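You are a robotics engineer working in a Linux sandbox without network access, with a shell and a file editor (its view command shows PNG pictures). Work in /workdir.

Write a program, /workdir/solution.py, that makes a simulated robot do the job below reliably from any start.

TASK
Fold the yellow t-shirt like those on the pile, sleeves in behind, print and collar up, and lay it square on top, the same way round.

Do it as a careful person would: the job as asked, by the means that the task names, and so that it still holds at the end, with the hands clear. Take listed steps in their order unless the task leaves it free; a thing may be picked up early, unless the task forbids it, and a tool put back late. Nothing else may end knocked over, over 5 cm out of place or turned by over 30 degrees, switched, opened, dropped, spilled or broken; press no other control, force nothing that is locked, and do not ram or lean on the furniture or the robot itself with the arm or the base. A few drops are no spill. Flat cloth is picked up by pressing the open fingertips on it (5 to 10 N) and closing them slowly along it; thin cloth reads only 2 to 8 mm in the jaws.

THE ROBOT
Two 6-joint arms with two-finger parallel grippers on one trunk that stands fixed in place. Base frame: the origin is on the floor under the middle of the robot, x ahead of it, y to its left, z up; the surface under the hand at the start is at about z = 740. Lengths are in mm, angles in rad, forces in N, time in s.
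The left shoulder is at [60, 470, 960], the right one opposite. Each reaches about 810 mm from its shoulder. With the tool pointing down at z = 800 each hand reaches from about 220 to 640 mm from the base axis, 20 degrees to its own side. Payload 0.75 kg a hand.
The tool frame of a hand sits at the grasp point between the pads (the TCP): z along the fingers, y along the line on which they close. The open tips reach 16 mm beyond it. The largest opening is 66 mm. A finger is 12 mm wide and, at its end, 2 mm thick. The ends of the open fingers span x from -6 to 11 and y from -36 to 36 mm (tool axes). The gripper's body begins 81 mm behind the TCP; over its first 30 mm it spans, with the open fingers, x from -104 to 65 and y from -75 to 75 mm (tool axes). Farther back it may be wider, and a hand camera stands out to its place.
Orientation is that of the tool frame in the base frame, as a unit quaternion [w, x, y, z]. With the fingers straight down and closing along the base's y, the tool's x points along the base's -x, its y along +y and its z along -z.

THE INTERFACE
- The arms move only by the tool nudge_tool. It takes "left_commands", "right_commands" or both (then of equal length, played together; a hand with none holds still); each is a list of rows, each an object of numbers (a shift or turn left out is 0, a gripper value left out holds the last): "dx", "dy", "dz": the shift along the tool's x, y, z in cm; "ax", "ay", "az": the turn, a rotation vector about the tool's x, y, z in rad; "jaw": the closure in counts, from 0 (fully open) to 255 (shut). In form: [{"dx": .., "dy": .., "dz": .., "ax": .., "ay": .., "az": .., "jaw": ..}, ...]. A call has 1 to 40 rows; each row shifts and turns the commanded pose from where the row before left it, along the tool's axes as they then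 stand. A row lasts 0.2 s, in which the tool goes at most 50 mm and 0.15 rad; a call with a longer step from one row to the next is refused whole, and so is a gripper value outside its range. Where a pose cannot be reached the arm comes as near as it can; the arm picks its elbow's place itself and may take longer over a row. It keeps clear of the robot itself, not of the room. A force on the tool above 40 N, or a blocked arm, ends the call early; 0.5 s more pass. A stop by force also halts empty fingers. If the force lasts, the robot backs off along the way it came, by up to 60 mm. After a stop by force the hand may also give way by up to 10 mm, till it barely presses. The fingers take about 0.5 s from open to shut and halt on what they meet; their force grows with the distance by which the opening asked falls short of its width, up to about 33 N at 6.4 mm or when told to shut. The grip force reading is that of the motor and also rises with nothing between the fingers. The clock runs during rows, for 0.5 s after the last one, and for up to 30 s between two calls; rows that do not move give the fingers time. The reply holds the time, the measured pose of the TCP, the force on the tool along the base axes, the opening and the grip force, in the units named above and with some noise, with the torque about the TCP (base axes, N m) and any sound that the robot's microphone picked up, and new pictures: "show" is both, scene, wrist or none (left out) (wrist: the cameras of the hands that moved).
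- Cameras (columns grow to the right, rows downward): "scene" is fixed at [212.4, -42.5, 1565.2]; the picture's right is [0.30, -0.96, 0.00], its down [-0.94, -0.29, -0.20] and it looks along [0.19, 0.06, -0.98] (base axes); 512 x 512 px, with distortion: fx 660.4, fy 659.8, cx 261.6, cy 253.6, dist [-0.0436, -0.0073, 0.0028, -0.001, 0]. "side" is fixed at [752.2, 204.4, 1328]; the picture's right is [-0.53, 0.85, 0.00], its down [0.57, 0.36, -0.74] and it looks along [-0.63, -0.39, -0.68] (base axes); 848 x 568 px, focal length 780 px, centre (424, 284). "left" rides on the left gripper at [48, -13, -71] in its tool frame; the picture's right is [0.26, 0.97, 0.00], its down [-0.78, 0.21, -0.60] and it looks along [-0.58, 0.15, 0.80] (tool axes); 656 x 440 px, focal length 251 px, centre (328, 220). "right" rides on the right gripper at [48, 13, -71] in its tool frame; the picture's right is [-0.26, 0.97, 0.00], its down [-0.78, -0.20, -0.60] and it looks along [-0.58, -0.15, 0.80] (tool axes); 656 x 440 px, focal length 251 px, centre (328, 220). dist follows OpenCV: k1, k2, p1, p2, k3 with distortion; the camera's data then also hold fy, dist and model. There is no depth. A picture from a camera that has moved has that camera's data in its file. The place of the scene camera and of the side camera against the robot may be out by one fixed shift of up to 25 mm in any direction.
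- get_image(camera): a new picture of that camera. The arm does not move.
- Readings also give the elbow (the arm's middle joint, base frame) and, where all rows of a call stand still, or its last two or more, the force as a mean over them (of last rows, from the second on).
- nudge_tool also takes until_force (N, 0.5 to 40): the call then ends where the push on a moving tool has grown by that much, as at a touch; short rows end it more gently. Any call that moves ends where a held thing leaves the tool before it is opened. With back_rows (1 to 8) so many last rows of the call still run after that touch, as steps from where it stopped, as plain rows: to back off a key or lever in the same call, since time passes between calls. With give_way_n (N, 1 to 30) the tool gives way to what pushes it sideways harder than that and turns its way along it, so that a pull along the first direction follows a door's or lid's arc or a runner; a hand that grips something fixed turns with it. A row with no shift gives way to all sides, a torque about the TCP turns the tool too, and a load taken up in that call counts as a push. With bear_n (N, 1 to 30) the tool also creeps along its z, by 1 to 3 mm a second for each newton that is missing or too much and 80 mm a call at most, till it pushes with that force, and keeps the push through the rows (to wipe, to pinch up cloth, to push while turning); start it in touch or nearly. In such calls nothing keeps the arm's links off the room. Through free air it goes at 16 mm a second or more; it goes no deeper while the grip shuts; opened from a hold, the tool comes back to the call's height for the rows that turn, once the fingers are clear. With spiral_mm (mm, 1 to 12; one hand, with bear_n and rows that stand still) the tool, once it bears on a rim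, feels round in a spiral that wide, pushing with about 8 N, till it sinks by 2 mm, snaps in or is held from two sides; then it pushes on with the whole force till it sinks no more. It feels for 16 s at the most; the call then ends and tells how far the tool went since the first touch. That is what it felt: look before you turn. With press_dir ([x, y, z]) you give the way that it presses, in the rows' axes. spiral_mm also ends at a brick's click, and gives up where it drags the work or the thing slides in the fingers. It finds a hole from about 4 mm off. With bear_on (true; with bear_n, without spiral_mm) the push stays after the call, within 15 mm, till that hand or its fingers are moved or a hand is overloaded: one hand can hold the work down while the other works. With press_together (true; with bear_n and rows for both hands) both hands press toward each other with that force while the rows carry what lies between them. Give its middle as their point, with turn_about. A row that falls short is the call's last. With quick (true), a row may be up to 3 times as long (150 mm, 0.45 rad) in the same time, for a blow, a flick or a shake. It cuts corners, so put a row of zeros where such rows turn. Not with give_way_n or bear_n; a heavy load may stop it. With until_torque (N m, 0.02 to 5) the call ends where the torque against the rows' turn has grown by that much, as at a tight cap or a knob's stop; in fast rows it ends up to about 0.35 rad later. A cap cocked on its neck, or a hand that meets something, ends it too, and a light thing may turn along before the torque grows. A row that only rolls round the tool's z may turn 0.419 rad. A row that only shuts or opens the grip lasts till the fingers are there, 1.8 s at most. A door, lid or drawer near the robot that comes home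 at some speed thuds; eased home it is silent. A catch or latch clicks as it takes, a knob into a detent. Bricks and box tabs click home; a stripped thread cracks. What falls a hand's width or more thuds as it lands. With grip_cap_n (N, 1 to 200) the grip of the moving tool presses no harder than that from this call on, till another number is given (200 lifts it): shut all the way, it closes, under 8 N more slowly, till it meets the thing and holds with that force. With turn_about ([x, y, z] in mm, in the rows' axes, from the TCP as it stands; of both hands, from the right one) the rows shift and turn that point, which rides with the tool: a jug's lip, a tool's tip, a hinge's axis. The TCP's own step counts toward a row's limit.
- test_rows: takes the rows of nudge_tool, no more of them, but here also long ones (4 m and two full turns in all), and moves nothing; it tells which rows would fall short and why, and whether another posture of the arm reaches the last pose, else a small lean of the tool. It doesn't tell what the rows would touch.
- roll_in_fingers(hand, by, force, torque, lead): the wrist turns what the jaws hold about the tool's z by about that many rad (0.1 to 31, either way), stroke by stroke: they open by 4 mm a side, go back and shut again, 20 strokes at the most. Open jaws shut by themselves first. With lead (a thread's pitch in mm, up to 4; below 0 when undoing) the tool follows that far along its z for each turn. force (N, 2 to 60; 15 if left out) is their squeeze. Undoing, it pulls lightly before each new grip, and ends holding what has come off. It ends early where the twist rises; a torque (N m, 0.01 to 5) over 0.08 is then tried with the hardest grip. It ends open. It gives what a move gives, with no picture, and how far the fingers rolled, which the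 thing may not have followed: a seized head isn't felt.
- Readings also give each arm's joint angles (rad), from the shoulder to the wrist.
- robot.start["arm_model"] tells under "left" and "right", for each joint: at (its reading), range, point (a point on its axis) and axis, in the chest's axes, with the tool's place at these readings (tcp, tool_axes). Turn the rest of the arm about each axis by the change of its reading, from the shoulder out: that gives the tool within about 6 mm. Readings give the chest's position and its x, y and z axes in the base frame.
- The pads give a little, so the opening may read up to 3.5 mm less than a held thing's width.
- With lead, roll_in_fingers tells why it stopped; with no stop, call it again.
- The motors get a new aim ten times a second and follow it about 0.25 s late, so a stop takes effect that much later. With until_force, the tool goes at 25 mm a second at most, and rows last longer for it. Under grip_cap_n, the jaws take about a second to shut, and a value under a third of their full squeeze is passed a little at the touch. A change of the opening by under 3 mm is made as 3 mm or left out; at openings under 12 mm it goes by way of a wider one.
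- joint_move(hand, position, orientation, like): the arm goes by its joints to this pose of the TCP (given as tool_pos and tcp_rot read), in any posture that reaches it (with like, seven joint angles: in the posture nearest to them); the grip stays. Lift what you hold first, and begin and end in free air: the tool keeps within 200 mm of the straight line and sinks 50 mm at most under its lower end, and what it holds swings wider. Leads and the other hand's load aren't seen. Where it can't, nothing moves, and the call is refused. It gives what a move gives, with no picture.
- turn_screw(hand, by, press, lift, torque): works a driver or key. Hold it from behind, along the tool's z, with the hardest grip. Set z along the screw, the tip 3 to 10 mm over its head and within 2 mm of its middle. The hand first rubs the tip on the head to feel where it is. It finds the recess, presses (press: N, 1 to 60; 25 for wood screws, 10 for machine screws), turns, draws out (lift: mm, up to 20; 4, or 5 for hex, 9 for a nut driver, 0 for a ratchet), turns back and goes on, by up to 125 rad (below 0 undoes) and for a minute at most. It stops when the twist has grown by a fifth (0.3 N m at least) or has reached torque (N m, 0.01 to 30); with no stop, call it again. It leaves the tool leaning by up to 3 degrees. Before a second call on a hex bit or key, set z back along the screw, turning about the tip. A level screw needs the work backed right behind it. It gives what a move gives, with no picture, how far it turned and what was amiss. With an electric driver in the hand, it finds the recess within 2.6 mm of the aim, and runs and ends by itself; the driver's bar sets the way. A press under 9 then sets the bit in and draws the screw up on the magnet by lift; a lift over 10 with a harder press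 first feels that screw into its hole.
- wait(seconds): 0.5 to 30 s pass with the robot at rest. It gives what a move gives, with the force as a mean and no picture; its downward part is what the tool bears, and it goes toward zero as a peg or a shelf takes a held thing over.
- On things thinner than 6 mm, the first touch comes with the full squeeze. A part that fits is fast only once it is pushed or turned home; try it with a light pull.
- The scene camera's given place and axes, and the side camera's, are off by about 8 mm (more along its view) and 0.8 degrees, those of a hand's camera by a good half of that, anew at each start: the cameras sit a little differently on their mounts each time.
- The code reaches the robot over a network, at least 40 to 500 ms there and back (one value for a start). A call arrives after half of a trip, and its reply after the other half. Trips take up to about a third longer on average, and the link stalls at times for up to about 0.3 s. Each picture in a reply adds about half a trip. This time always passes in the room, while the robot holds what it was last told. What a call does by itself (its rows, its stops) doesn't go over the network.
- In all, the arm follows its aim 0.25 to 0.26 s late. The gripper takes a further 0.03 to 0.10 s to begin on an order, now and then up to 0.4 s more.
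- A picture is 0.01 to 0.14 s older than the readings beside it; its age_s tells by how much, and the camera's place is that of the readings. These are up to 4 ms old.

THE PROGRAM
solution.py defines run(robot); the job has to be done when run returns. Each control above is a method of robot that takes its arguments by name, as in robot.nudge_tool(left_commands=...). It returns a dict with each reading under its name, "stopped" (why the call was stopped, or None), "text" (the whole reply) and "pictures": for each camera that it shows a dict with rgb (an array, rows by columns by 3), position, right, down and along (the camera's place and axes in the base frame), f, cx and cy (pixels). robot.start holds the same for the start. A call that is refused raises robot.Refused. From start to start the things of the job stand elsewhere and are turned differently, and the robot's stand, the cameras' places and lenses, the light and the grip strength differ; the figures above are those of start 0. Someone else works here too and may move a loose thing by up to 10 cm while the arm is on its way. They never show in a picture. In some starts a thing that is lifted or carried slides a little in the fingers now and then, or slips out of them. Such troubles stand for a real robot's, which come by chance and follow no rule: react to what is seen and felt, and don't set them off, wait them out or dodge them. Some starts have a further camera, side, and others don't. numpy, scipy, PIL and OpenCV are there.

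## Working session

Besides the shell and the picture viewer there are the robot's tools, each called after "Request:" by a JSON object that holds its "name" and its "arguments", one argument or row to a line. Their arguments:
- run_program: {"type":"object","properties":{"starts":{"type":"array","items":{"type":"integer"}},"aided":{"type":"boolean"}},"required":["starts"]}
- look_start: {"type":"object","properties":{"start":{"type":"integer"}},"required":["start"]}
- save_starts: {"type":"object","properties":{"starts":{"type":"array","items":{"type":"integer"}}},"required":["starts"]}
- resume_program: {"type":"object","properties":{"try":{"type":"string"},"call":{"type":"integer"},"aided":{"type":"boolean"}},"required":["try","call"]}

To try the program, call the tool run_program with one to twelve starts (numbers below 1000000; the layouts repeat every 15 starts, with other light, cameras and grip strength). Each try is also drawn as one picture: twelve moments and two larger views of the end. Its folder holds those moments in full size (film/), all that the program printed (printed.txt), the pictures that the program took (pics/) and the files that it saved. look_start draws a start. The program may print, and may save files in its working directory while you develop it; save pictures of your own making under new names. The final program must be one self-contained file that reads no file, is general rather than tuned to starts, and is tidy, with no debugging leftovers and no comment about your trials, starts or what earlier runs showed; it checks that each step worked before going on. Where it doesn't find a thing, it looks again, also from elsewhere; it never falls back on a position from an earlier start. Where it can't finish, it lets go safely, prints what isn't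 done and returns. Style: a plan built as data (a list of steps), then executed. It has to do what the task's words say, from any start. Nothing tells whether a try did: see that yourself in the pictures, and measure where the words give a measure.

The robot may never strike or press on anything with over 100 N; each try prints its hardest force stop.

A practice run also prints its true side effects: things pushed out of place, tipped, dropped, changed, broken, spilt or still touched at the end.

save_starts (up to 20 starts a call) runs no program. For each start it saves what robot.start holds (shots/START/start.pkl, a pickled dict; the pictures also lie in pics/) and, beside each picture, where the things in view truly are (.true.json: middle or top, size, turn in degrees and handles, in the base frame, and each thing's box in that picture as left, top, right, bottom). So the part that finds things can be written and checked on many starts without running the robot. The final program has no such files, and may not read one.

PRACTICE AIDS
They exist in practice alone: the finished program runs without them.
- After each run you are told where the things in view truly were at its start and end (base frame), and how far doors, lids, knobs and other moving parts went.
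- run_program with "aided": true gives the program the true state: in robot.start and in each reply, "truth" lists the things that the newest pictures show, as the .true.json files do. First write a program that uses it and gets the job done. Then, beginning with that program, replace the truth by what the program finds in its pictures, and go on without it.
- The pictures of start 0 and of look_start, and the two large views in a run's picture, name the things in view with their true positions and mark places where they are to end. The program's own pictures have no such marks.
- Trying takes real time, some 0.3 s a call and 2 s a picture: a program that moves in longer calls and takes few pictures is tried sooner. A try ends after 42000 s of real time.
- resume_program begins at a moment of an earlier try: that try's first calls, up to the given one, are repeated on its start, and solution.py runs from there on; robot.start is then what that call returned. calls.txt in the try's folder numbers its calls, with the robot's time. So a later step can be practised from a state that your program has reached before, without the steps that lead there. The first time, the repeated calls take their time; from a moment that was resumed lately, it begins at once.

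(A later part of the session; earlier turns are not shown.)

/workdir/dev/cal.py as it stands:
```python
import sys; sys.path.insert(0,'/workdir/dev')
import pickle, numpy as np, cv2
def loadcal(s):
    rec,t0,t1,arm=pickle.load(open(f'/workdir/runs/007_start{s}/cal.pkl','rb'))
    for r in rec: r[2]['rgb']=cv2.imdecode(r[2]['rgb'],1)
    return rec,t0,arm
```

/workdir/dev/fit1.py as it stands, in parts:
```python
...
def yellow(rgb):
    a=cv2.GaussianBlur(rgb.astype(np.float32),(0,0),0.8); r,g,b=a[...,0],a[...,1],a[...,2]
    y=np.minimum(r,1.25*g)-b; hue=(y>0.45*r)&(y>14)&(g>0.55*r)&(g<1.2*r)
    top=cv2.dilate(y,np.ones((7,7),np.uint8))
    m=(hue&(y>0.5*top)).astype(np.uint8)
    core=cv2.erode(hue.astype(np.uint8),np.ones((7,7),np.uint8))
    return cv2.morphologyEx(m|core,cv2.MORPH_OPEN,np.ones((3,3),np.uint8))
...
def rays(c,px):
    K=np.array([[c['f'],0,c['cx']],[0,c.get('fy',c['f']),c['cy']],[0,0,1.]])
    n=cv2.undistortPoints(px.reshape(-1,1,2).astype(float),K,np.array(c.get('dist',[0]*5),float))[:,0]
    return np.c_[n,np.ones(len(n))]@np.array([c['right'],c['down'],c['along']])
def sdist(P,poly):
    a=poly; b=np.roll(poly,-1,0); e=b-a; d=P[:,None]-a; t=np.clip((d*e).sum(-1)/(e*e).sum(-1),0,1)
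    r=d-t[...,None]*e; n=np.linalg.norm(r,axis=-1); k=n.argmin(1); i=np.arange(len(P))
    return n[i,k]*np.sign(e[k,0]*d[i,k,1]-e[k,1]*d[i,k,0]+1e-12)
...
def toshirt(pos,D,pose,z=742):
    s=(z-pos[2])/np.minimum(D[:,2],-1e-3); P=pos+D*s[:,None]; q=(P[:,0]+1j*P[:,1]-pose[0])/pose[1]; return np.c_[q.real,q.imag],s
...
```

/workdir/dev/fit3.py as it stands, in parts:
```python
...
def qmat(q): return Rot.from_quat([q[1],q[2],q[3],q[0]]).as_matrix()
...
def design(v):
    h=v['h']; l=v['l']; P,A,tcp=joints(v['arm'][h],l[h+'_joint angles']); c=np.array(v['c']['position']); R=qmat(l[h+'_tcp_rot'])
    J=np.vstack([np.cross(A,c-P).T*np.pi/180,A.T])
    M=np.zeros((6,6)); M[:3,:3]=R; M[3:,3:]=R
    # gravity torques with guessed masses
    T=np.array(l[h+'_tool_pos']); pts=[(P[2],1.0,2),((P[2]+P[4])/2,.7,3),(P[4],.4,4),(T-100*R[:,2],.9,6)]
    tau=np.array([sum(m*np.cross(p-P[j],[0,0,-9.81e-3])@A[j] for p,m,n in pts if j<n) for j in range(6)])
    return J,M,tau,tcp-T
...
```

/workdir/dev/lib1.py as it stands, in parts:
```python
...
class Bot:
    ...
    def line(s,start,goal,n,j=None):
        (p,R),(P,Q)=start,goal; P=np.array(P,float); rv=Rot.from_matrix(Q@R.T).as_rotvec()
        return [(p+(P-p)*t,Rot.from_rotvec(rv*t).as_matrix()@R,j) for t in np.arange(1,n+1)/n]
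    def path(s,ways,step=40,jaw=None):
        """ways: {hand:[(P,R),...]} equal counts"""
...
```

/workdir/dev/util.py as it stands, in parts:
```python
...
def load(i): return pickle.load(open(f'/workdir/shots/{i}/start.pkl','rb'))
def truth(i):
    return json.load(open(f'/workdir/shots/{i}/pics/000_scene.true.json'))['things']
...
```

View /workdir/tmp/m.png

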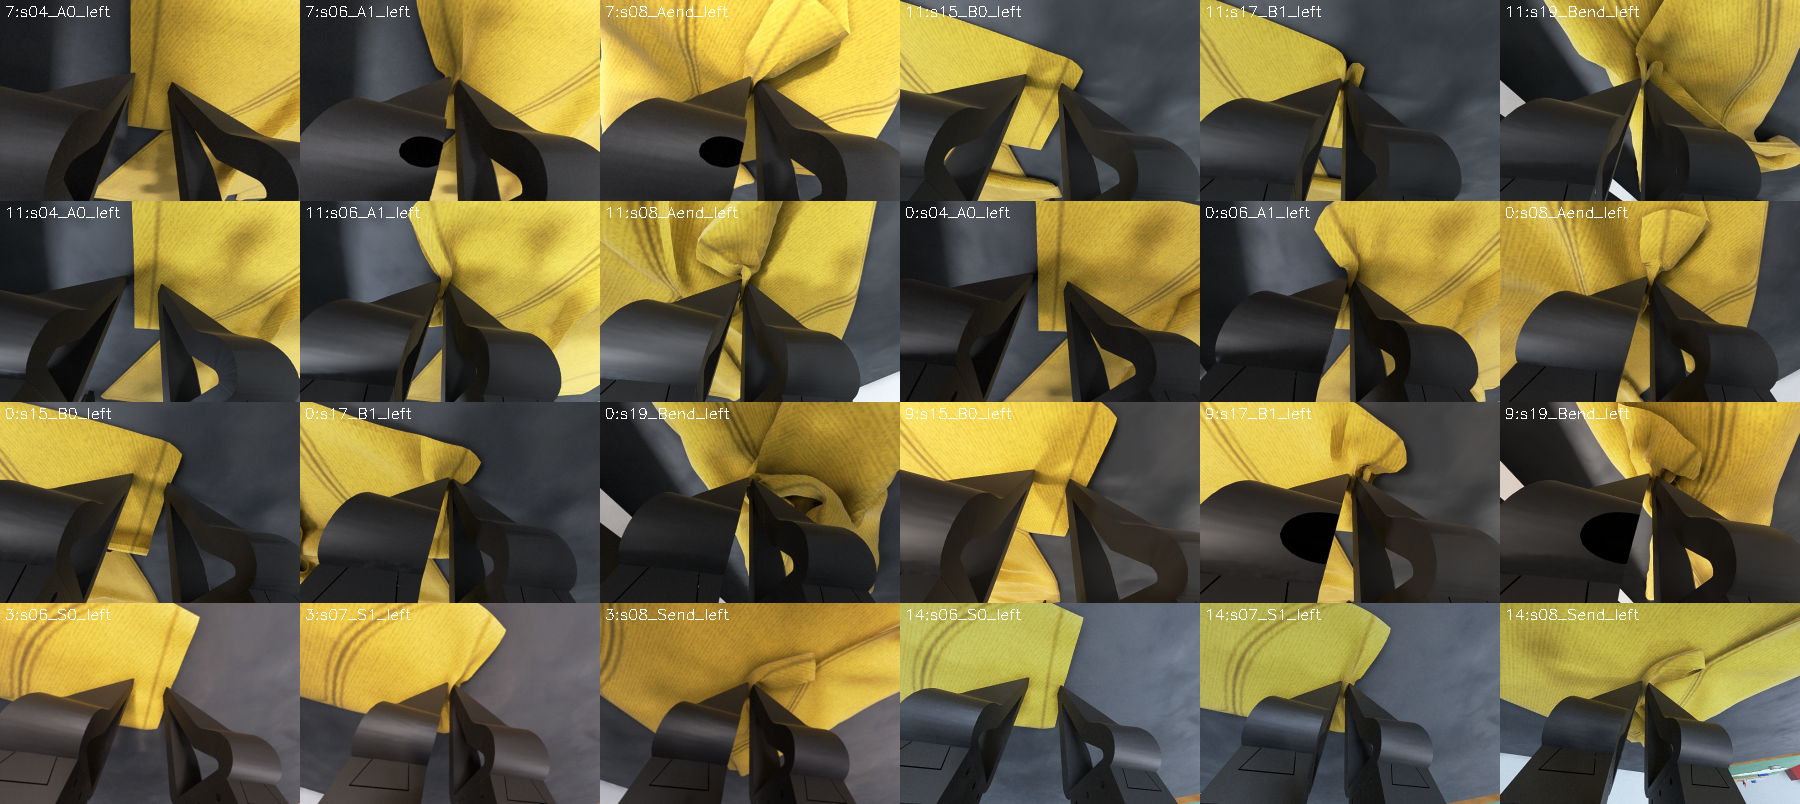

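```bash
cd /workdir; cat > dev/fit4.py <<'E'
from fit3 import *
out={}
for s in (0,5,10,6,4,9):
    rec,t,arm=loadcal(s)
    for h in('left','right'):
        V=[v for v in views if v['s']==s and v['h']==h and v['in']>.7]; D=[design(v) for v in V]
        for v in V: v['D']=rays(v['c'],v['px'][abs(v['res'])<2.5][::2])
        def res(p):
            o=[]
            for v,d in zip(V,D):
                x=d[0]@p[:6]+d[1]@p[6:12]; uv,sc=toshirt(np.array(v['c']['position'])+x[:3],v['D']@Rot.from_rotvec(np.radians(x[3:])).as_matrix().T,v['pose']); o.append(sdist((uv-[230,0])*(1+p[12]/100)+[230,0],poly))
            return np.concatenate(o)
        pr=np.r_[[3]*6,[4]*3,[.5]*3,5]
        p=least_squares(lambda p:np.r_[res(p)*.2,p/pr],np.zeros(13),loss='soft_l1').x
        row=[]
        for r in rec:
            if r[0]=='jaw' and r[1]==h:
                m=yellow(r[2]['rgb']); w=r[3][h+'_opening']; R=qmat(r[3][h+'_tcp_rot']); T=np.array(r[3][h+'_tool_pos'])
                c=R.T@(np.array(r[2]['position'])-T)+p[6:9]
                for sg in ((-1,1) if w>5 else (0,)):
                    ys,xs=np.nonzero(m[110:240,150:520]==0); px=np.c_[xs+150,ys+110].astype(float)
                    d=rays(r[2],px)@R@Rot.from_rotvec(np.radians(p[9:12])).as_matrix().T; Q=c+d*((16-c[2])/d[:,2])[:,None]
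                    ok=abs(Q[:,1]-sg*w/2)<9
                    k=np.argmax(np.where(ok,Q[:,0]-0.5*sg*Q[:,1],-1e9)); row.append((Q[k,0],Q[k,1]-sg*w/2))
        print(s,h[0],'scale %.1f'%p[12],'mount',p[6:9],np.array(row).ravel())
E
cd dev; python3 fit4.py
```

```text
0 l scale 1.1 mount [-3.9  0.1  1.9] [ 7.6 -2.2  7.3 -1.7 -0.9 -3.6  7.4 -1.9 -8.3 -6.6  3.9 -0.3  4.6  1. ]
0 r scale 1.0 mount [-5.2 -1.2  0. ] [ 5.2  0.6  6.1  3.2  5.9  0.6  5.8  2.9  3.5 -0.   6.3  2.6  6.1  1. ]
5 l scale 1.1 mount [0.6 2.1 2. ] [ 6.5 -2.5  6.6  0.1  6.5 -2.3  6.3 -0.7  6.4 -2.6  6.1 -0.9  6.5 -1.3]
5 r scale 1.0 mount [ 2.7 -2.4 -0.4] [7.6 1.  8.2 2.3 8.  0.5 6.1 2.4 7.8 0.8 1.4 3.  2.4 7.3]
10 l scale 1.5 mount [-2.5 -6.9  0.4] [-10.2  -7.7   8.1  -0.9 -13.4  -4.1   8.1  -0.9 -25.7  -3.3   8.2  -1.    5.8   3.6]
10 r scale 1.4 mount [ 3.   0.4 -7.8] [39.1  8.9  7.4  2.5 35.7  9.   7.5  2.1 34.1  8.7  7.5  2.7 35.  -8.7]
6 l scale 2.1 mount [4.  3.1 0.6] [-13.8  -7.9   5.6   2.8  10.3  -5.    3.1   2.7 -18.3  -2.8 -17.    8.   -0.5   4. ]
6 r scale 1.6 mount [ 0.1  1.4 -1.7] [ 5.2 -2.2  5.4  1.6  5.1 -1.9  5.8  1.6  5.3 -0.8  5.2  1.3  5.2 -0.2]
4 l scale 1.3 mount [ 7.4  0.3 -7.5] [ 7.1 -0.1  7.1  1.1  7.   0.2  6.9  1.   7.4 -0.   7.1  1.1  7.5  1.4]
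4 r scale 2.0 mount [-0.   1.3 -3.9] [35.5  7.9  6.6  2.5 35.4 -5.2  6.8  2.4  6.3  1.2  6.7  2.5  7.1  0.7]
9 l scale 0.7 mount [-8.2  0.3  2.9] [ -6.9  -7.3  35.5  20.7 -11.5  -7.   37.   31.8 -13.   -3.5  37.   38.4   2.9   2.4]
9 r scale 2.6 mount [ 3.1  6.6 -1. ] [ 7.7  0.9  7.5 -8.3  7.4  1.1  2.9 -8.7  7.5  0.5  7.5  2.1  7.6  0.6]
```

```bash
cd /workdir; python3 - <<'E'
import sys; sys.path.insert(0,'dev')
from fit1 import *
from util import load,truth,project
ims=[]
for s,h in ((10,'left'),(10,'right'),(6,'left'),(4,'right'),(9,'left'),(9,'right')):
    rec,t,arm=loadcal(s); r=[r for r in rec if r[0]=='jaw' and r[1]==h][0]; rgb=r[2]['rgb']; m=yellow(rgb)
    im=rgb[:,:,::-1].copy(); cv2.drawContours(im,cv2.findContours(m,cv2.RETR_LIST,1)[0],-1,(255,0,0),1); ims.append(cv2.resize(im,(500,335)))
cv2.imwrite('tmp/m.png',np.vstack([np.hstack(ims[:3]),np.hstack(ims[3:])]))
for i in range(15):
    s=load(i); T=truth(i); row=[]
    for c,p in s['pictures'].items():
        a=p['rgb'].reshape(-1,3).astype(float); y=np.minimum(a[:,0],a[:,1])-a[:,2]; k=y>0.6*np.percentile(y,99); g=(y<10)&(a.sum(1)>120)&(a.sum(1)<330)
        row.append(f"{c[0:2]} {np.median(a[k],0).astype(int)} {np.median(a[g],0).astype(int)}")
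    print(i,' | '.join(row))
E
```

```text
0 sc [189 150  53] [67 67 72] | ri [194 158  58] [62 64 70] | le [156 127  45] [56 58 63] | si [196 162  61] [80 82 87]
1 sc [194 154  53] [64 65 72] | ri [183 143  48] [58 57 59] | le [173 138  48] [60 62 68] | si [215 166  61] [81 79 85]
2 sc [187 143  50] [63 61 66] | ri [194 158  60] [61 64 71] | le [178 146  54] [63 65 72] | si [184 148  57] [92 90 98]
3 sc [198 168  62] [58 60 67] | ri [218 183  72] [53 52 56] | le [180 141  50] [67 66 70] | si [240 206  83] [87 86 91]
4 sc [210 166  58] [69 67 71] | ri [201 154  56] [58 56 61] | le [206 142  46] [70 59 61] | si [209 173  66] [87 86 94]
5 sc [178 142  52] [63 64 72] | ri [176 144  54] [58 62 68] | le [177 141  54] [66 68 80] | si [206 166  65] [72 72 78]
6 sc [235 197  72] [75 74 80] | ri [207 192  76] [63 69 76] | le [246 210  75] [77 79 83] | si [236 197  75] [64 64 66]
7 sc [224 198  74] [70 74 82] | ri [231 204  77] [63 68 73] | le [196 159  58] [81 83 89] | si [226 211  87] [62 67 76]
8 sc [213 186  66] [72 73 78] | ri [255 247  95] [66 66 67] | le [218 187  67] [77 78 83] | si [255 251 107] [75 77 83]
9 sc [243 201  68] [83 81 80] | ri [231 218  83] [65 73 77] | le [221 181  61] [79 78 78] | si [215 196  73] [91 93 96]
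10 sc [182 148  53] [69 71 77] | ri [222 192  74] [54 56 61] | le [192 150  52] [73 72 76] | si [181 145  60] [49 51 56]
11 sc [200 175  64] [70 74 81] | ri [193 171  67] [59 65 71] | le [177 152  55] [54 58 64] | si [192 168  69] [60 65 72]
12 sc [185 156  60] [77 80 92] | ri [214 192  81] [60 69 80] | le [203 171  65] [72 78 88] | si [208 173  73] [66 70 79]
13 sc [218 173  60] [73 70 73] | ri [206 162  57] [58 55 57] | le [204 161  55] [68 67 71] | si [160 130  46] [83 77 78]
14 sc [178 139  48] [60 58 62] | ri [209 180  71] [60 65 74] | le [158 141  54] [55 62 72] | si [204 164  63] [72 71 76]
```

View /workdir/tmp/m.png

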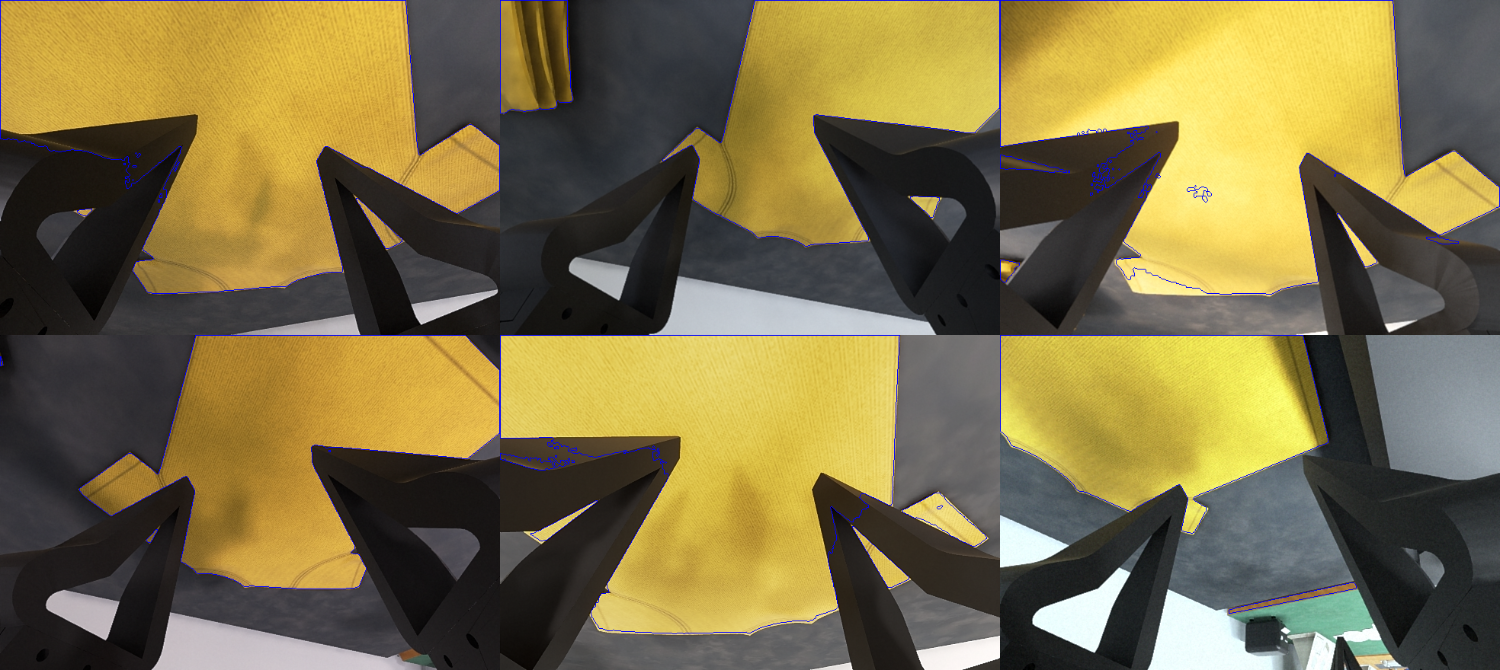

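```bash
mkdir -p /workdir/src; cd /workdir; cat > src/a_geometry.py <<'E'
"""Fold the t-shirt that lies print down on the table and lay it on the pile.

Lengths are in mm and angles in degrees, in the robot's base frame. A hand's pose is the
array [x, y, z, yaw, tx, ty]: the point between the fingertips, the turn about the vertical
(the jaws close across it), and the way and angle by which the fingers point off the vertical.
"""
from collections import namedtuple

import cv2
import numpy as np
from scipy.optimize import least_squares
from scipy.spatial.transform import Rotation

HANDS = ("left", "right")
SIDE = {"left": 1, "right": -1}
UP = np.array([0.0, 0.0, 1.0])

TABLE = 740.0
CLOTH = TABLE + 2.5                 # top of the flat shirt
BEAM_FACE, BEAM_TOP = 175.0, 833.0  # the beam that carries the arms
TIP = 16.0                          # the fingertips beyond the TCP
WRIST = 216.0                       # the wrist's centre behind the fingertips
REACH = 583.0                       # the wrist's centre from the shoulder, at the most
OPEN = 66.0
HULL = np.array([(x, y, z) for x in (-104, 65) for y in (-75, 75) for z in (-97, -130)]
                + [(x, y, -55) for x in (-20, 20) for y in (-70, 70)], float)


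class Trouble(Exception):
    """A step cannot be brought to its end."""


# ---------------------------------------------------------------- geometry

def unit(angle):
    return np.array([np.cos(np.radians(angle)), np.sin(np.radians(angle))])


def heading(vector):
    return np.degrees(np.arctan2(vector[1], vector[0]))


def wrap(angle, period=360):
    return (angle + period / 2) % period - period / 2


def turn(vector):
    """Rotation matrix of a rotation vector in degrees."""
    return Rotation.from_rotvec(np.radians(vector)).as_matrix()


def pose(xy, z, yaw, tilt=(0, 0)):
    return np.array([xy[0], xy[1], z, yaw, tilt[0], tilt[1]], float)


def shifted(hand_pose, xy=(0, 0), z=0, tilt=(0, 0)):
    return hand_pose + pose(xy, z, 0, tilt)


def axes_of(hand_pose):
    _, _, _, yaw, tx, ty = hand_pose
    return turn([ty, -tx, 0]) @ turn([0, 0, yaw]) @ np.diag([-1.0, 1.0, -1.0])


def mirrored(half):
    """A whole outline from its left half, which ends on the middle line."""
    return np.array(half + [(u, -v) for u, v in half[-2::-1]], float)


def signed_distance(points, polygon):
    edges = np.roll(polygon, -1, 0) - polygon
    offsets = points[:, None] - polygon
    along = np.clip((offsets * edges).sum(-1) / (edges ** 2).sum(-1), 0, 1)
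    gaps = ((offsets - along[..., None] * edges) ** 2).sum(-1)
    k, i = gaps.argmin(1), np.arange(len(points))
    side = edges[k, 0] * offsets[i, k, 1] - edges[k, 1] * offsets[i, k, 0]
    return np.sqrt(gaps[i, k]) * np.where(side < 0, -1, 1)


def softened(errors, scale):
    """Residuals that stop growing beyond scale, so that stray points count little."""
    return errors / np.sqrt(scale ** 2 + errors ** 2)


class Frame:
    """Place and turn of a garment: u runs toward its collar, v to the left of that."""

    def __init__(self, origin, yaw):
        self.origin, self.yaw = np.array(origin[:2], float), float(yaw)
        self.axes = np.array([unit(yaw), unit(yaw + 90)])

    @staticmethod
    def placing(uv, xy, yaw):
        return Frame(np.asarray(xy) - Frame((0, 0), yaw).world(uv), yaw)

    def world(self, uv):
        return self.origin + np.asarray(uv, float) @ self.axes

    def local(self, xy):
        return (np.asarray(xy)[..., :2] - self.origin) @ self.axes.T

    def moved(self, pivot, change):
        return Frame.placing(pivot, self.world(pivot) + change[:2], self.yaw + change[2])


# The flat t-shirt, from the middle of its hem.
HEM_CORNER, ARMPIT, CUFF_LOW, CUFF_HIGH = np.array([(0, 166.5), (264.5, 167), (249, 204), (342.5, 263.5)])
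SHIRT = mirrored([HEM_CORNER, ARMPIT, CUFF_LOW, CUFF_HIGH, (378.5, 207.5), (406, 157.5),
                  (443.5, 67.5), (455.5, 53.5), (443, 28), (440, 0)])
LENGTH = SHIRT[:, 0].max()
MIDDLE = np.array([LENGTH / 2, 0])


# ---------------------------------------------------------------- arms

class Arm:
    """One arm's kinematics, with the offsets by which its joints differ from their readings."""

    JOINTS = [0, 1, 3, 4, 5, 6]

    def __init__(self, name, start):
        model, chest = start["arm_model"][name], np.array(start["chest position"])
        self.name = name
        self.points = np.array(model["point"])[self.JOINTS] + chest
        self.axes = np.array(model["axis"])[self.JOINTS]
        self.axes /= np.linalg.norm(self.axes, axis=1)[:, None]
        self.zero = np.array(model["at"])[self.JOINTS]
        self.tcp = np.array(model["tcp"]) + chest
        self.tool = Rotation.from_matrix(np.array(model["tool_axes"]).T).as_matrix()
        self.shoulder = self.points[1]
        self.offsets = np.zeros(6)
        self.read(start)
        self.command = self.joints

    def read(self, reply):
        self.joints = np.array(reply[self.name + "_joint angles"])[self.JOINTS]
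        self.opening = reply[self.name + "_opening"]

    def forward(self, joints):
        """The TCP, the tool's axes, and a point on each joint's axis with that axis."""
        rotation, shift, points, axes = np.eye(3), np.zeros(3), [], []
        steps = Rotation.from_rotvec(self.axes * (joints - self.zero)[:, None]).as_matrix()
        for point, axis, step in zip(self.points, self.axes, steps):
            points.append(rotation @ point + shift)
            axes.append(rotation @ axis)
            rotation = rotation @ step
            shift = points[-1] - rotation @ point
        return rotation @ self.tcp + shift, rotation @ self.tool, np.array(points), np.array(axes)

    def joints_for(self, hand_pose, near):
        """The joint readings, close to near, at which the hand truly has this pose."""
        wanted = axes_of(hand_pose)
        target, joints = hand_pose[:3] - TIP * wanted[:, 2], near + self.offsets
        for _ in range(20):
            tcp, tool, points, axes = self.forward(joints)
            error = np.r_[target - tcp, 300 * Rotation.from_matrix(wanted @ tool.T).as_rotvec()]
            if np.abs(error).max() < 0.02:
                break
            jacobian = np.c_[np.cross(axes, tcp - points), 300 * axes].T
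            joints = joints + np.linalg.solve(jacobian.T @ jacobian + 100 * np.eye(6), jacobian.T @ error)
        return joints - self.offsets

    def pose_at(self, joints):
        tcp, tool = self.forward(joints + self.offsets)[:2]
        tip, fingers = tcp + TIP * tool[:, 2], tool[:, 2]
        tilt = np.degrees(np.arccos(np.clip(-fingers[2], -1, 1))) * unit(heading(fingers))
        yaw = heading(turn([-tilt[1], tilt[0], 0]) @ -tool[:, 0])
        return pose(tip, tip[2], self.yaw_near(tip, yaw, 360), tilt)

    def actual(self):
        return self.pose_at(self.joints)

    def aim(self):
        return self.pose_at(self.command)

    def outward(self, xy):
        return heading(xy[:2] - self.shoulder[:2])

    def yaw_near(self, xy, yaw, period=180):
        """The equivalent yaw that rolls the wrist least."""
        return self.outward(xy) + wrap(yaw - self.outward(xy), period)

    def shortfall(self, hand_pose):
        """By how much the pose is out of reach or too near the beam."""
        tool = axes_of(hand_pose)
        hull = hand_pose[:3] + HULL @ tool.T
        beam = np.minimum(BEAM_FACE + 18 - hull[:, 0], BEAM_TOP + 18 - hull[:, 2]).max()
        return max(np.linalg.norm(hand_pose[:3] - WRIST * tool[:, 2] - self.shoulder) - REACH, beam, 0)

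    def eased(self, hand_pose, ways=None):
        """The pose, tilted as little as need be along one of the ways to be within reach and clear."""
        ways = ways or (self.outward(hand_pose), 180)
        options = (shifted(hand_pose, tilt=angle * unit(way)) for angle in range(0, 47, 2) for way in ways)
        return min(options, key=self.shortfall) if self.shortfall(hand_pose) else hand_pose

    def balls(self):
        """Spheres (centre, radius) that cover the arm as it stands."""
        tcp, tool, points, _ = self.forward(self.joints + self.offsets)
        chain = [points[1], points[2], points[4], tcp - 110 * tool[:, 2]]
        links = [(a + (b - a) * t, 65) for a, b in zip(chain, chain[1:]) for t in np.linspace(0, 1, 6)]
        return links + [(tcp + tool @ (-20, 0, -105), 120), (tcp + tool @ (0, 0, -30), 65)]


E
cat > src/b_vision.py <<'E'
# ---------------------------------------------------------------- seeing

# What the open fingers hide from the left hand's camera, in focal lengths from its centre.
FINGERS = [np.array([(-1.4, -0.40), (-0.22, -0.40), (-0.21, -0.12), (-0.72, 0.9), (-1.4, 0.9)]),
           np.array([(0.23, -0.08), (0.29, -0.21), (0.45, -0.21), (1.4, 0.22), (1.4, 0.9), (0.40, 0.9)])]


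def cloth_masks(rgb):
    """Where a picture shows yellow cloth, and where it shows the purple print."""
    red, green, blue = cv2.split(cv2.GaussianBlur(rgb.astype(np.float32), (0, 0), 0.8))
    strength = np.minimum(red, 1.25 * green) - blue
    hue = (strength > np.maximum(0.3 * red, 30)) & (green > 0.58 * red) & (green < 1.2 * red)
    window = np.ones((7, 7), np.uint8)
    inside = cv2.erode(hue.astype(np.uint8), window) > 0
    yellow = inside | (hue & (strength > 0.5 * cv2.dilate(strength, window)))
    purple = (blue - green > np.maximum(0.3 * blue, 30)) & (red > green)
    return yellow.astype(np.uint8), purple.astype(np.uint8)


def borders(mask, unknown):
    """Points (column, row) on the outer borders of a mask, away from where it is unknown."""
    barred = cv2.dilate(unknown.astype(np.uint8), np.ones((7, 7), np.uint8),
                        borderType=cv2.BORDER_CONSTANT, borderValue=1)
    found = [np.zeros((0, 2))]
    for contour in cv2.findContours(mask.astype(np.uint8), cv2.RETR_EXTERNAL, cv2.CHAIN_APPROX_NONE)[0]:
        ring = contour[:, 0]
        if len(ring) > 60:
            along = np.roll(ring, -3, 0) - np.roll(ring, 3, 0)
            out = np.c_[-along[:, 1], along[:, 0]] / (np.linalg.norm(along, axis=1)[:, None] + 1e-9)
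            smooth = sum(np.roll(ring, k, 0) for k in range(-2, 3)) / 5 + 0.5 * out
            found.append(smooth[barred[ring[:, 1], ring[:, 0]] == 0])
    return np.vstack(found)


class View:
    """A picture, with its camera's place put right by the arm's offsets and the mount's."""

    def __init__(self, name, picture, arms, mount):
        self.name, self.mount, self.rgb = name, mount, picture["rgb"]
        self.arm = arms.get(name)
        self.joints = self.arm.joints if self.arm else None
        self.position = np.array(picture["position"], float)
        self.axes = np.array([picture["right"], picture["down"], picture["along"]], float).T
        self.focal = np.array([picture["f"], picture.get("fy", picture["f"])], float)
        self.centre = np.array([picture["cx"], picture["cy"]], float)
        self.lens = np.array(picture.get("dist", np.zeros(5)), float)
        self.yellow, self.purple = cloth_masks(self.rgb)
        self.hidden = np.zeros(self.yellow.shape, np.uint8)
        if self.arm:
            for finger in FINGERS:
                corners = finger * (SIDE[name], 1) * self.focal + self.centre
                cv2.fillPoly(self.hidden, [corners.astype(np.int32)], 1)
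        for other in arms.values():
            if other is not self.arm:
                self.hide(other.balls())

    def hide(self, balls):
        position, axes = self.placed()
        for centre, radius in balls:
            x, y, depth = (centre - position) @ axes
            if depth > radius and np.hypot(x, y) < 2 * depth:
                column, row = (np.array([x, y]) / depth * self.focal + self.centre).astype(int)
                size = self.focal[0] * radius * np.linalg.norm([x, y, depth]) / depth ** 2
                cv2.circle(self.hidden, (int(column), int(row)), int(size), 1, -1)

    def placed(self):
        position, axes = self.position, self.axes
        if self.arm:
            read_tcp, read_tool = self.arm.forward(self.joints)[:2]
            tcp, tool = self.arm.forward(self.joints + self.arm.offsets)[:2]
            position, axes = tcp + tool @ read_tool.T @ (position - read_tcp), tool @ read_tool.T @ axes
        return position + axes @ self.mount[:3], axes @ turn(self.mount[3:])

    def pixels(self, points):
        position, axes = self.placed()
        local = (points - position) @ axes
        x, y = np.moveaxis(local[..., :2] / np.maximum(local[..., 2:], 1), -1, 0)
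        k1, k2, p1, p2, k3 = self.lens
        square = np.minimum(x * x + y * y, 1)
        gain = 1 + square * (k1 + square * (k2 + square * k3))
        bent = np.stack([x * gain + 2 * p1 * x * y + p2 * (square + 2 * x * x),
                         y * gain + 2 * p2 * x * y + p1 * (square + 2 * y * y)], -1)
        return np.where(local[..., 2:] > 1, np.clip(bent * self.focal + self.centre, -9, 9999), -9)

    def rays(self, pixels):
        flat = ((pixels - self.centre) / self.focal).reshape(-1, 1, 2)
        return np.c_[cv2.undistortPoints(flat, np.eye(3), self.lens)[:, 0], np.ones(len(pixels))]

    def ground(self, rays, z):
        position, axes = self.placed()
        ways = rays @ axes.T
        return position[:2] + ways[:, :2] * ((z - position[2]) / np.minimum(ways[:, 2], -0.05))[:, None]

    def behind_beam(self, xy, z):
        position = self.placed()[0]
        share = (BEAM_TOP - z) / max(position[2] - z, 1)
        return xy[..., 0] + (position[0] - xy[..., 0]) * min(share, 1) < BEAM_FACE + 8


class Map:
    """What several views show on a level plane around a place, steep views counting most."""

    def __init__(self, views, centre, radius, z=CLOTH, step=2.0):
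        self.step, self.corner = step, np.asarray(centre[:2]) - radius
        ticks = np.arange(0, 2 * radius, step)
        self.xy = self.corner + np.stack(np.meshgrid(ticks, ticks), -1)
        points = np.dstack([self.xy, np.full(self.xy.shape[:2], z)])
        sums = np.zeros(self.xy.shape[:2] + (3,))
        for view in views:
            layers = np.dstack([view.yellow | view.purple, view.purple, 1 - view.hidden]).astype(np.float32)
            seen = cv2.remap(layers, view.pixels(points).astype(np.float32), None, cv2.INTER_LINEAR)
            sight = view.placed()[0] - points
            steep = sight[..., 2] / np.linalg.norm(sight, axis=-1)
            usable = (seen[..., 2] > 0.99) & (steep > 0.35) & ~view.behind_beam(self.xy, z)
            sums += seen * (usable * steep ** 8)[..., None]
        self.known = sums[..., 2] > 0
        self.cloth = sums[..., 0] > 0.5 * sums[..., 2]
        self.print = sums[..., 1] > 0.5 * sums[..., 2]

    def drawn(self, polygon):
        mask = np.zeros(self.known.shape, np.uint8)
        cv2.fillPoly(mask, [np.round((polygon - self.corner) / self.step * 16).astype(np.int32)], 1, shift=4)
        return mask > 0

    def edge(self):
        return self.corner + self.step * borders(self.cloth, ~self.known)

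    def search(self, polygon, pivot, yaws):
        """The frame in which the polygon, with bare table round it, matches best."""
        votes = np.where(self.cloth, 1.0, -0.6).astype(np.float32) * self.known
        half = int(np.linalg.norm(polygon - pivot, axis=1).max() / self.step) + 10
        best = (-np.inf, None)
        for yaw in yaws:
            shape = np.zeros((2 * half + 1,) * 2, np.float32)
            corners = Frame.placing(pivot, (0, 0), yaw).world(polygon) / self.step + half
            cv2.fillPoly(shape, [np.round(corners).astype(np.int32)], 1)
            kernel = 2 * shape - cv2.dilate(shape, np.ones((2 * int(16 / self.step) + 1,) * 2))
            _, score, _, (column, row) = cv2.minMaxLoc(cv2.filter2D(votes, -1, kernel, borderType=cv2.BORDER_CONSTANT))
            if score > best[0]:
                best = (score, Frame.placing(pivot, self.xy[row, column], yaw))
        return best[1]

    def fit(self, polygon, frame, pivot, where=None):
        """The frame near this one that lays the polygon on the cloth's edge, and how much of the
        edge then lies on it. where(uv) picks the part of the edge that counts."""
        points, change = self.edge(), np.zeros(3)
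        for scale in (12, 5, 2):
            local = frame.moved(pivot, change).local(points)
            used = points[(np.abs(signed_distance(local, polygon)) < 40) & (where(local) if where else True)]
            if len(used) * self.step < 50:
                return frame, 0.0

            def gaps(x):
                return signed_distance(frame.moved(pivot, x).local(used), polygon)

            change = least_squares(lambda x: np.r_[softened(gaps(x), scale), x / (30, 30, 8)], change).x
        return frame.moved(pivot, change), np.mean(np.abs(gaps(change)) < 5)


def calibrate(views, arms, mounts, frame):
    """Fit the joints' offsets, the cameras' mounts and the shirt's frame to its outline in all
    the views. Gives the frame and the share of the outline's points that agree."""
    rays = []
    for view in views:
        pixels = borders(view.yellow, view.hidden)
        rays.append(view.rays(pixels[::len(pixels) // 120 + 1]) if len(pixels) else np.zeros((0, 3)))
    spread = np.r_[40, 40, 5, [1.2, 1.2, 1.2, 3, 2, 2] * 2,
                   np.ravel([[4.5] * 3 + [0.4] * 3 if name in arms else [14] * 3 + [0.7] * 3 for name in mounts])]

    def apply(x):
        for arm, offsets in zip(arms.values(), x[3:15].reshape(2, 6)):
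            arm.offsets = np.radians(offsets)
        for mount, values in zip(mounts.values(), x[15:].reshape(-1, 6)):
            mount[:] = values
        return frame.moved(MIDDLE, x[:3])

    def gaps(x, chosen):
        shirt = apply(x)
        return signed_distance(shirt.local(np.vstack([v.ground(r, CLOTH) for v, r in zip(views, chosen)])), SHIRT)

    x = np.zeros(len(spread))
    for scale in (25, 10, 4, 2):
        shirt, chosen = apply(x), []
        for view, ray in zip(views, rays):
            xy = view.ground(ray, CLOTH)
            near = np.abs(signed_distance(shirt.local(xy), SHIRT)) < 20 + 2 * scale
            chosen.append(ray[near & ~view.behind_beam(xy, CLOTH)])
        x = least_squares(lambda x: np.r_[0.6 * softened(gaps(x, chosen), scale), x / spread], x,
                          x_scale=spread, ftol=1e-3, max_nfev=15).x
    agreeing = np.mean(np.abs(gaps(x, chosen)) < 4)
    return apply(x), agreeing


E
python3 - <<'E'
import sys,time; sys.path.insert(0,'dev')
exec(open('src/a_geometry.py').read()+open('src/b_vision.py').read())
from cal import loadcal
from util import load
np.set_printoptions(precision=1,suppress=True,linewidth=200)
MODEL=np.array([(0,-166.5),(0,166.5),(346.5,252.5),(346.5,-252.5),(434.5,0)])
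def tframe(t):
    B=np.array(t['own_corners']+[t['neck']])[:,:2]; a=(MODEL-MODEL.mean(0))@[1,1j]; c=(B-B.mean(0))@[1,1j]
    return Frame.placing(MODEL.mean(0),B.mean(0),np.degrees(np.angle((c*a.conj()).sum())))
import pickle
for s in (0,5,10,6,4,9):
    rec,t,am=loadcal(s); st=load(s); st['arm_model']=am; T=tframe(t[0]); out=[]
    for sel in (slice(0,22),slice(0,7),slice(7,14),slice(14,21)):
        arms={h:Arm(h,st) for h in HANDS}; mounts={n:np.zeros(6) for n in('left','right','scene','side')}
        if s==0 and sel.stop==22:
            a=arms['left']; print(a.forward(a.joints)[:2],st['left_tool_pos'],a.actual(),a.joints-a.joints_for(a.actual(),a.joints+.1))
        views=[]
        for h in HANDS: arms[h].read(rec[2][3] if h=='right' else [r for r in rec if r[0]=='pile'][0][3])
        views=[View(r[1],r[2],arms,mounts[r[1]]) for r in rec[:2]]
        for h in HANDS:
            for r in [r for r in rec if r[0]=='cal' and r[1]==h][sel]:
                for g in HANDS: arms[g].read(r[3])
                v=View(h,r[2],arms,mounts[h]); v.hidden[165:]=1; views.append(v)
        t0=time.time(); F=Map(views[:2],(450,0),500,step=4).search(SHIRT,MIDDLE,range(0,360,4)); t1=time.time()
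        G,ok=calibrate(views,arms,mounts,F); t2=time.time()
        tips=np.array([arms[h].pose_at(arms[h].joints_for(pose(xy,745,0),arms[h].zero)+arms[h].offsets) for h,xy in(('left',(280,130)),('left',(590,150)),('right',(330,-150)),('right',(400,-400)))])
        if not out: ref=tips
        out.append(1); print(s,'rough',F.world(MIDDLE)-T.world(MIDDLE),'fit',G.world(MIDDLE)-T.world(MIDDLE),round(wrap(G.yaw-T.yaw),1),round(ok,2),'t %.1f %.1f'%(t1-t0,t2-t1),'tips',(tips-ref)[:,:3].ravel(),'rot',abs(tips-ref)[:,3:].max().round(1))
E
```

```text
(array([ 338.4,   99.9, 1002.8]), array([[-1.,  0., -0.],
       [ 0.,  1.,  0.],
       [ 0.,  0., -1.]])) [339.0, 99.6, 1002.9] [338.1 100.2 986.8  -0.2  -0.9   1.1] [-0.  0. -0.  0.  0. -0.]
0 rough [19.8  5.4] fit [-4.4 -1.3] -0.4 1.0 t 0.3 5.7 tips [0. 0. 0. 0. 0. 0. 0. 0. 0. 0. 0. 0.] rot 0.0
0 rough [19.8  5.4] fit [-4.  -1.7] -0.4 1.0 t 0.3 2.1 tips [ 0.   0.1  1.3  7.9 -4.6  1.9  0.8 -0.4  0.2  0.3 -0.7  0.1] rot 0.8
0 rough [19.8  5.4] fit [-4.6  0.1] -0.3 1.0 t 0.3 2.5 tips [-0.1  0.4 -0.5  7.  -4.1 -0.6 -0.6  1.3  0.1  0.4  1.2  0.1] rot 0.9
0 rough [19.8  5.4] fit [-3.8 -0.8] -0.4 1.0 t 0.4 2.6 tips [ 0.1  1.1  0.7  8.6 -3.9  1.1 -0.6  0.4 -1.6 -0.2  0.6 -1.3] rot 0.9
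5 rough [23.8 -5.8] fit [-4.6 -0.2] -0.2 0.99 t 0.3 6.4 tips [0. 0. 0. 0. 0. 0. 0. 0. 0. 0. 0. 0.] rot 0.0
5 rough [23.8 -5.8] fit [-3.4 -1.3] -0.2 0.97 t 0.3 3.3 tips [-0.4 -0.6  1.7  2.7 -2.6  2.6  0.8 -1.5 -0.8 -0.4 -1.4 -0.7] rot 0.3
5 rough [23.8 -5.8] fit [-6.   0.3] -0.1 0.99 t 0.3 2.4 tips [-1.   1.2  1.6  0.2 -0.6  2.3 -1.8 -0.3  0.6 -1.7  0.7  0.5] rot 0.7
5 rough [23.8 -5.8] fit [-3.3  2.4] -0.0 1.0 t 0.3 2.1 tips [ 0.9  1.8 -0.3  2.9  1.3 -0.4  2.7  1.3 -0.1  3.2 -0.4 -0.1] rot 0.3
10 rough [18.8 -3.2] fit [-4.8 -0.4] -0.1 1.0 t 0.3 6.1 tips [0. 0. 0. 0. 0. 0. 0. 0. 0. 0. 0. 0.] rot 0.0
10 rough [18.8 -3.2] fit [-5.1  2.3] -0.1 1.0 t 0.3 2.4 tips [ 1.   2.7  0.5 -0.8  4.4  0.8 -0.4  1.3  0.2  0.5  1.1  0.2] rot 0.3
10 rough [18.8 -3.2] fit [-3.6  0.9] -0.2 1.0 t 0.3 2.4 tips [ 2.4 -0.7 -0.9  1.9  1.8 -1.3 -0.   1.4  0.6  1.   1.   0.5] rot 0.2
10 rough [18.8 -3.2] fit [-2.2  0.6] -0.2 1.0 t 0.4 2.1 tips [ 0.2 -0.3 -0.5 -0.2  0.1 -0.8  1.8  0.9  0.7  2.1 -0.2  0.6] rot 0.3
6 rough [22.8 12.2] fit [ 1.  -0.6] -0.3 1.0 t 0.3 6.5 tips [0. 0. 0. 0. 0. 0. 0. 0. 0. 0. 0. 0.] rot 0.0
6 rough [22.8 12.2] fit [1.9 1.8] -0.1 1.0 t 0.3 2.8 tips [ 1.5  1.5 -0.1  1.3  2.9 -0.1  0.9  1.3  0.6  1.5  0.4  0.5] rot 0.3
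6 rough [22.8 12.2] fit [ 1.7 -1.1] -0.3 0.99 t 0.3 2.7 tips [ 0.5 -0.5 -0.6 -2.8  1.9 -0.9  0.5 -0.9 -1.1 -0.2 -0.8 -0.9] rot 0.4
6 rough [22.8 12.2] fit [ 0.9 -0.3] -0.2 1.0 t 0.4 2.8 tips [ 0.1 -0.5 -0.5 -7.5  4.3 -0.9 -0.4 -0.2  0.7 -0.5  0.   0.6] rot 2.8
4 rough [20.  -5.9] fit [0.2 2.2] 0.5 0.99 t 0.4 7.0 tips [0. 0. 0. 0. 0. 0. 0. 0. 0. 0. 0. 0.] rot 0.0
4 rough [20.  -5.9] fit [0.8 1. ] 0.5 1.0 t 0.4 2.5 tips [-1.1 -0.8  0.6 -1.5 -1.4  0.9  0.6 -0.1  0.3  0.5 -0.3  0.2] rot 0.3
4 rough [20.  -5.9] fit [0.4 1.1] 0.5 1.0 t 0.4 2.5 tips [-0.2 -0.9  0.  -0.  -1.1  0.1 -0.2 -0.9  1.4 -0.9 -0.5  1.1] rot 0.2
4 rough [20.  -5.9] fit [1.6 2.2] 0.4 1.0 t 0.4 2.3 tips [ 0.9 -0.5  2.7  1.2  0.2  4.1  1.7  0.8 -0.7  2.1 -0.2 -0.6] rot 0.3
9 rough [21.2  0.4] fit [2.8 7.5] 0.7 0.99 t 0.4 7.1 tips [0. 0. 0. 0. 0. 0. 0. 0. 0. 0. 0. 0.] rot 0.0
9 rough [21.2  0.4] fit [2.5 8.3] 0.8 0.99 t 0.3 2.5 tips [-0.3  0.4  0.  -0.8  0.4  0.1  0.1  1.6  0.4  1.3  1.1  0.4] rot 0.8
9 rough [21.2  0.4] fit [2.7 7.1] 0.7 0.99 t 0.3 2.4 tips [-0.5 -1.  -0.3 -2.8 -0.1 -0.3 -0.2 -0.7 -0.1 -0.7 -0.4 -0. ] rot 0.9
9 rough [21.2  0.4] fit [3.7 6.4] 0.8 0.99 t 0.4 2.4 tips [ 0.3 -0.3 -1.   2.5 -1.3 -1.5  0.4 -1.1 -0.  -0.6 -1.  -0. ] rot 0.3
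```

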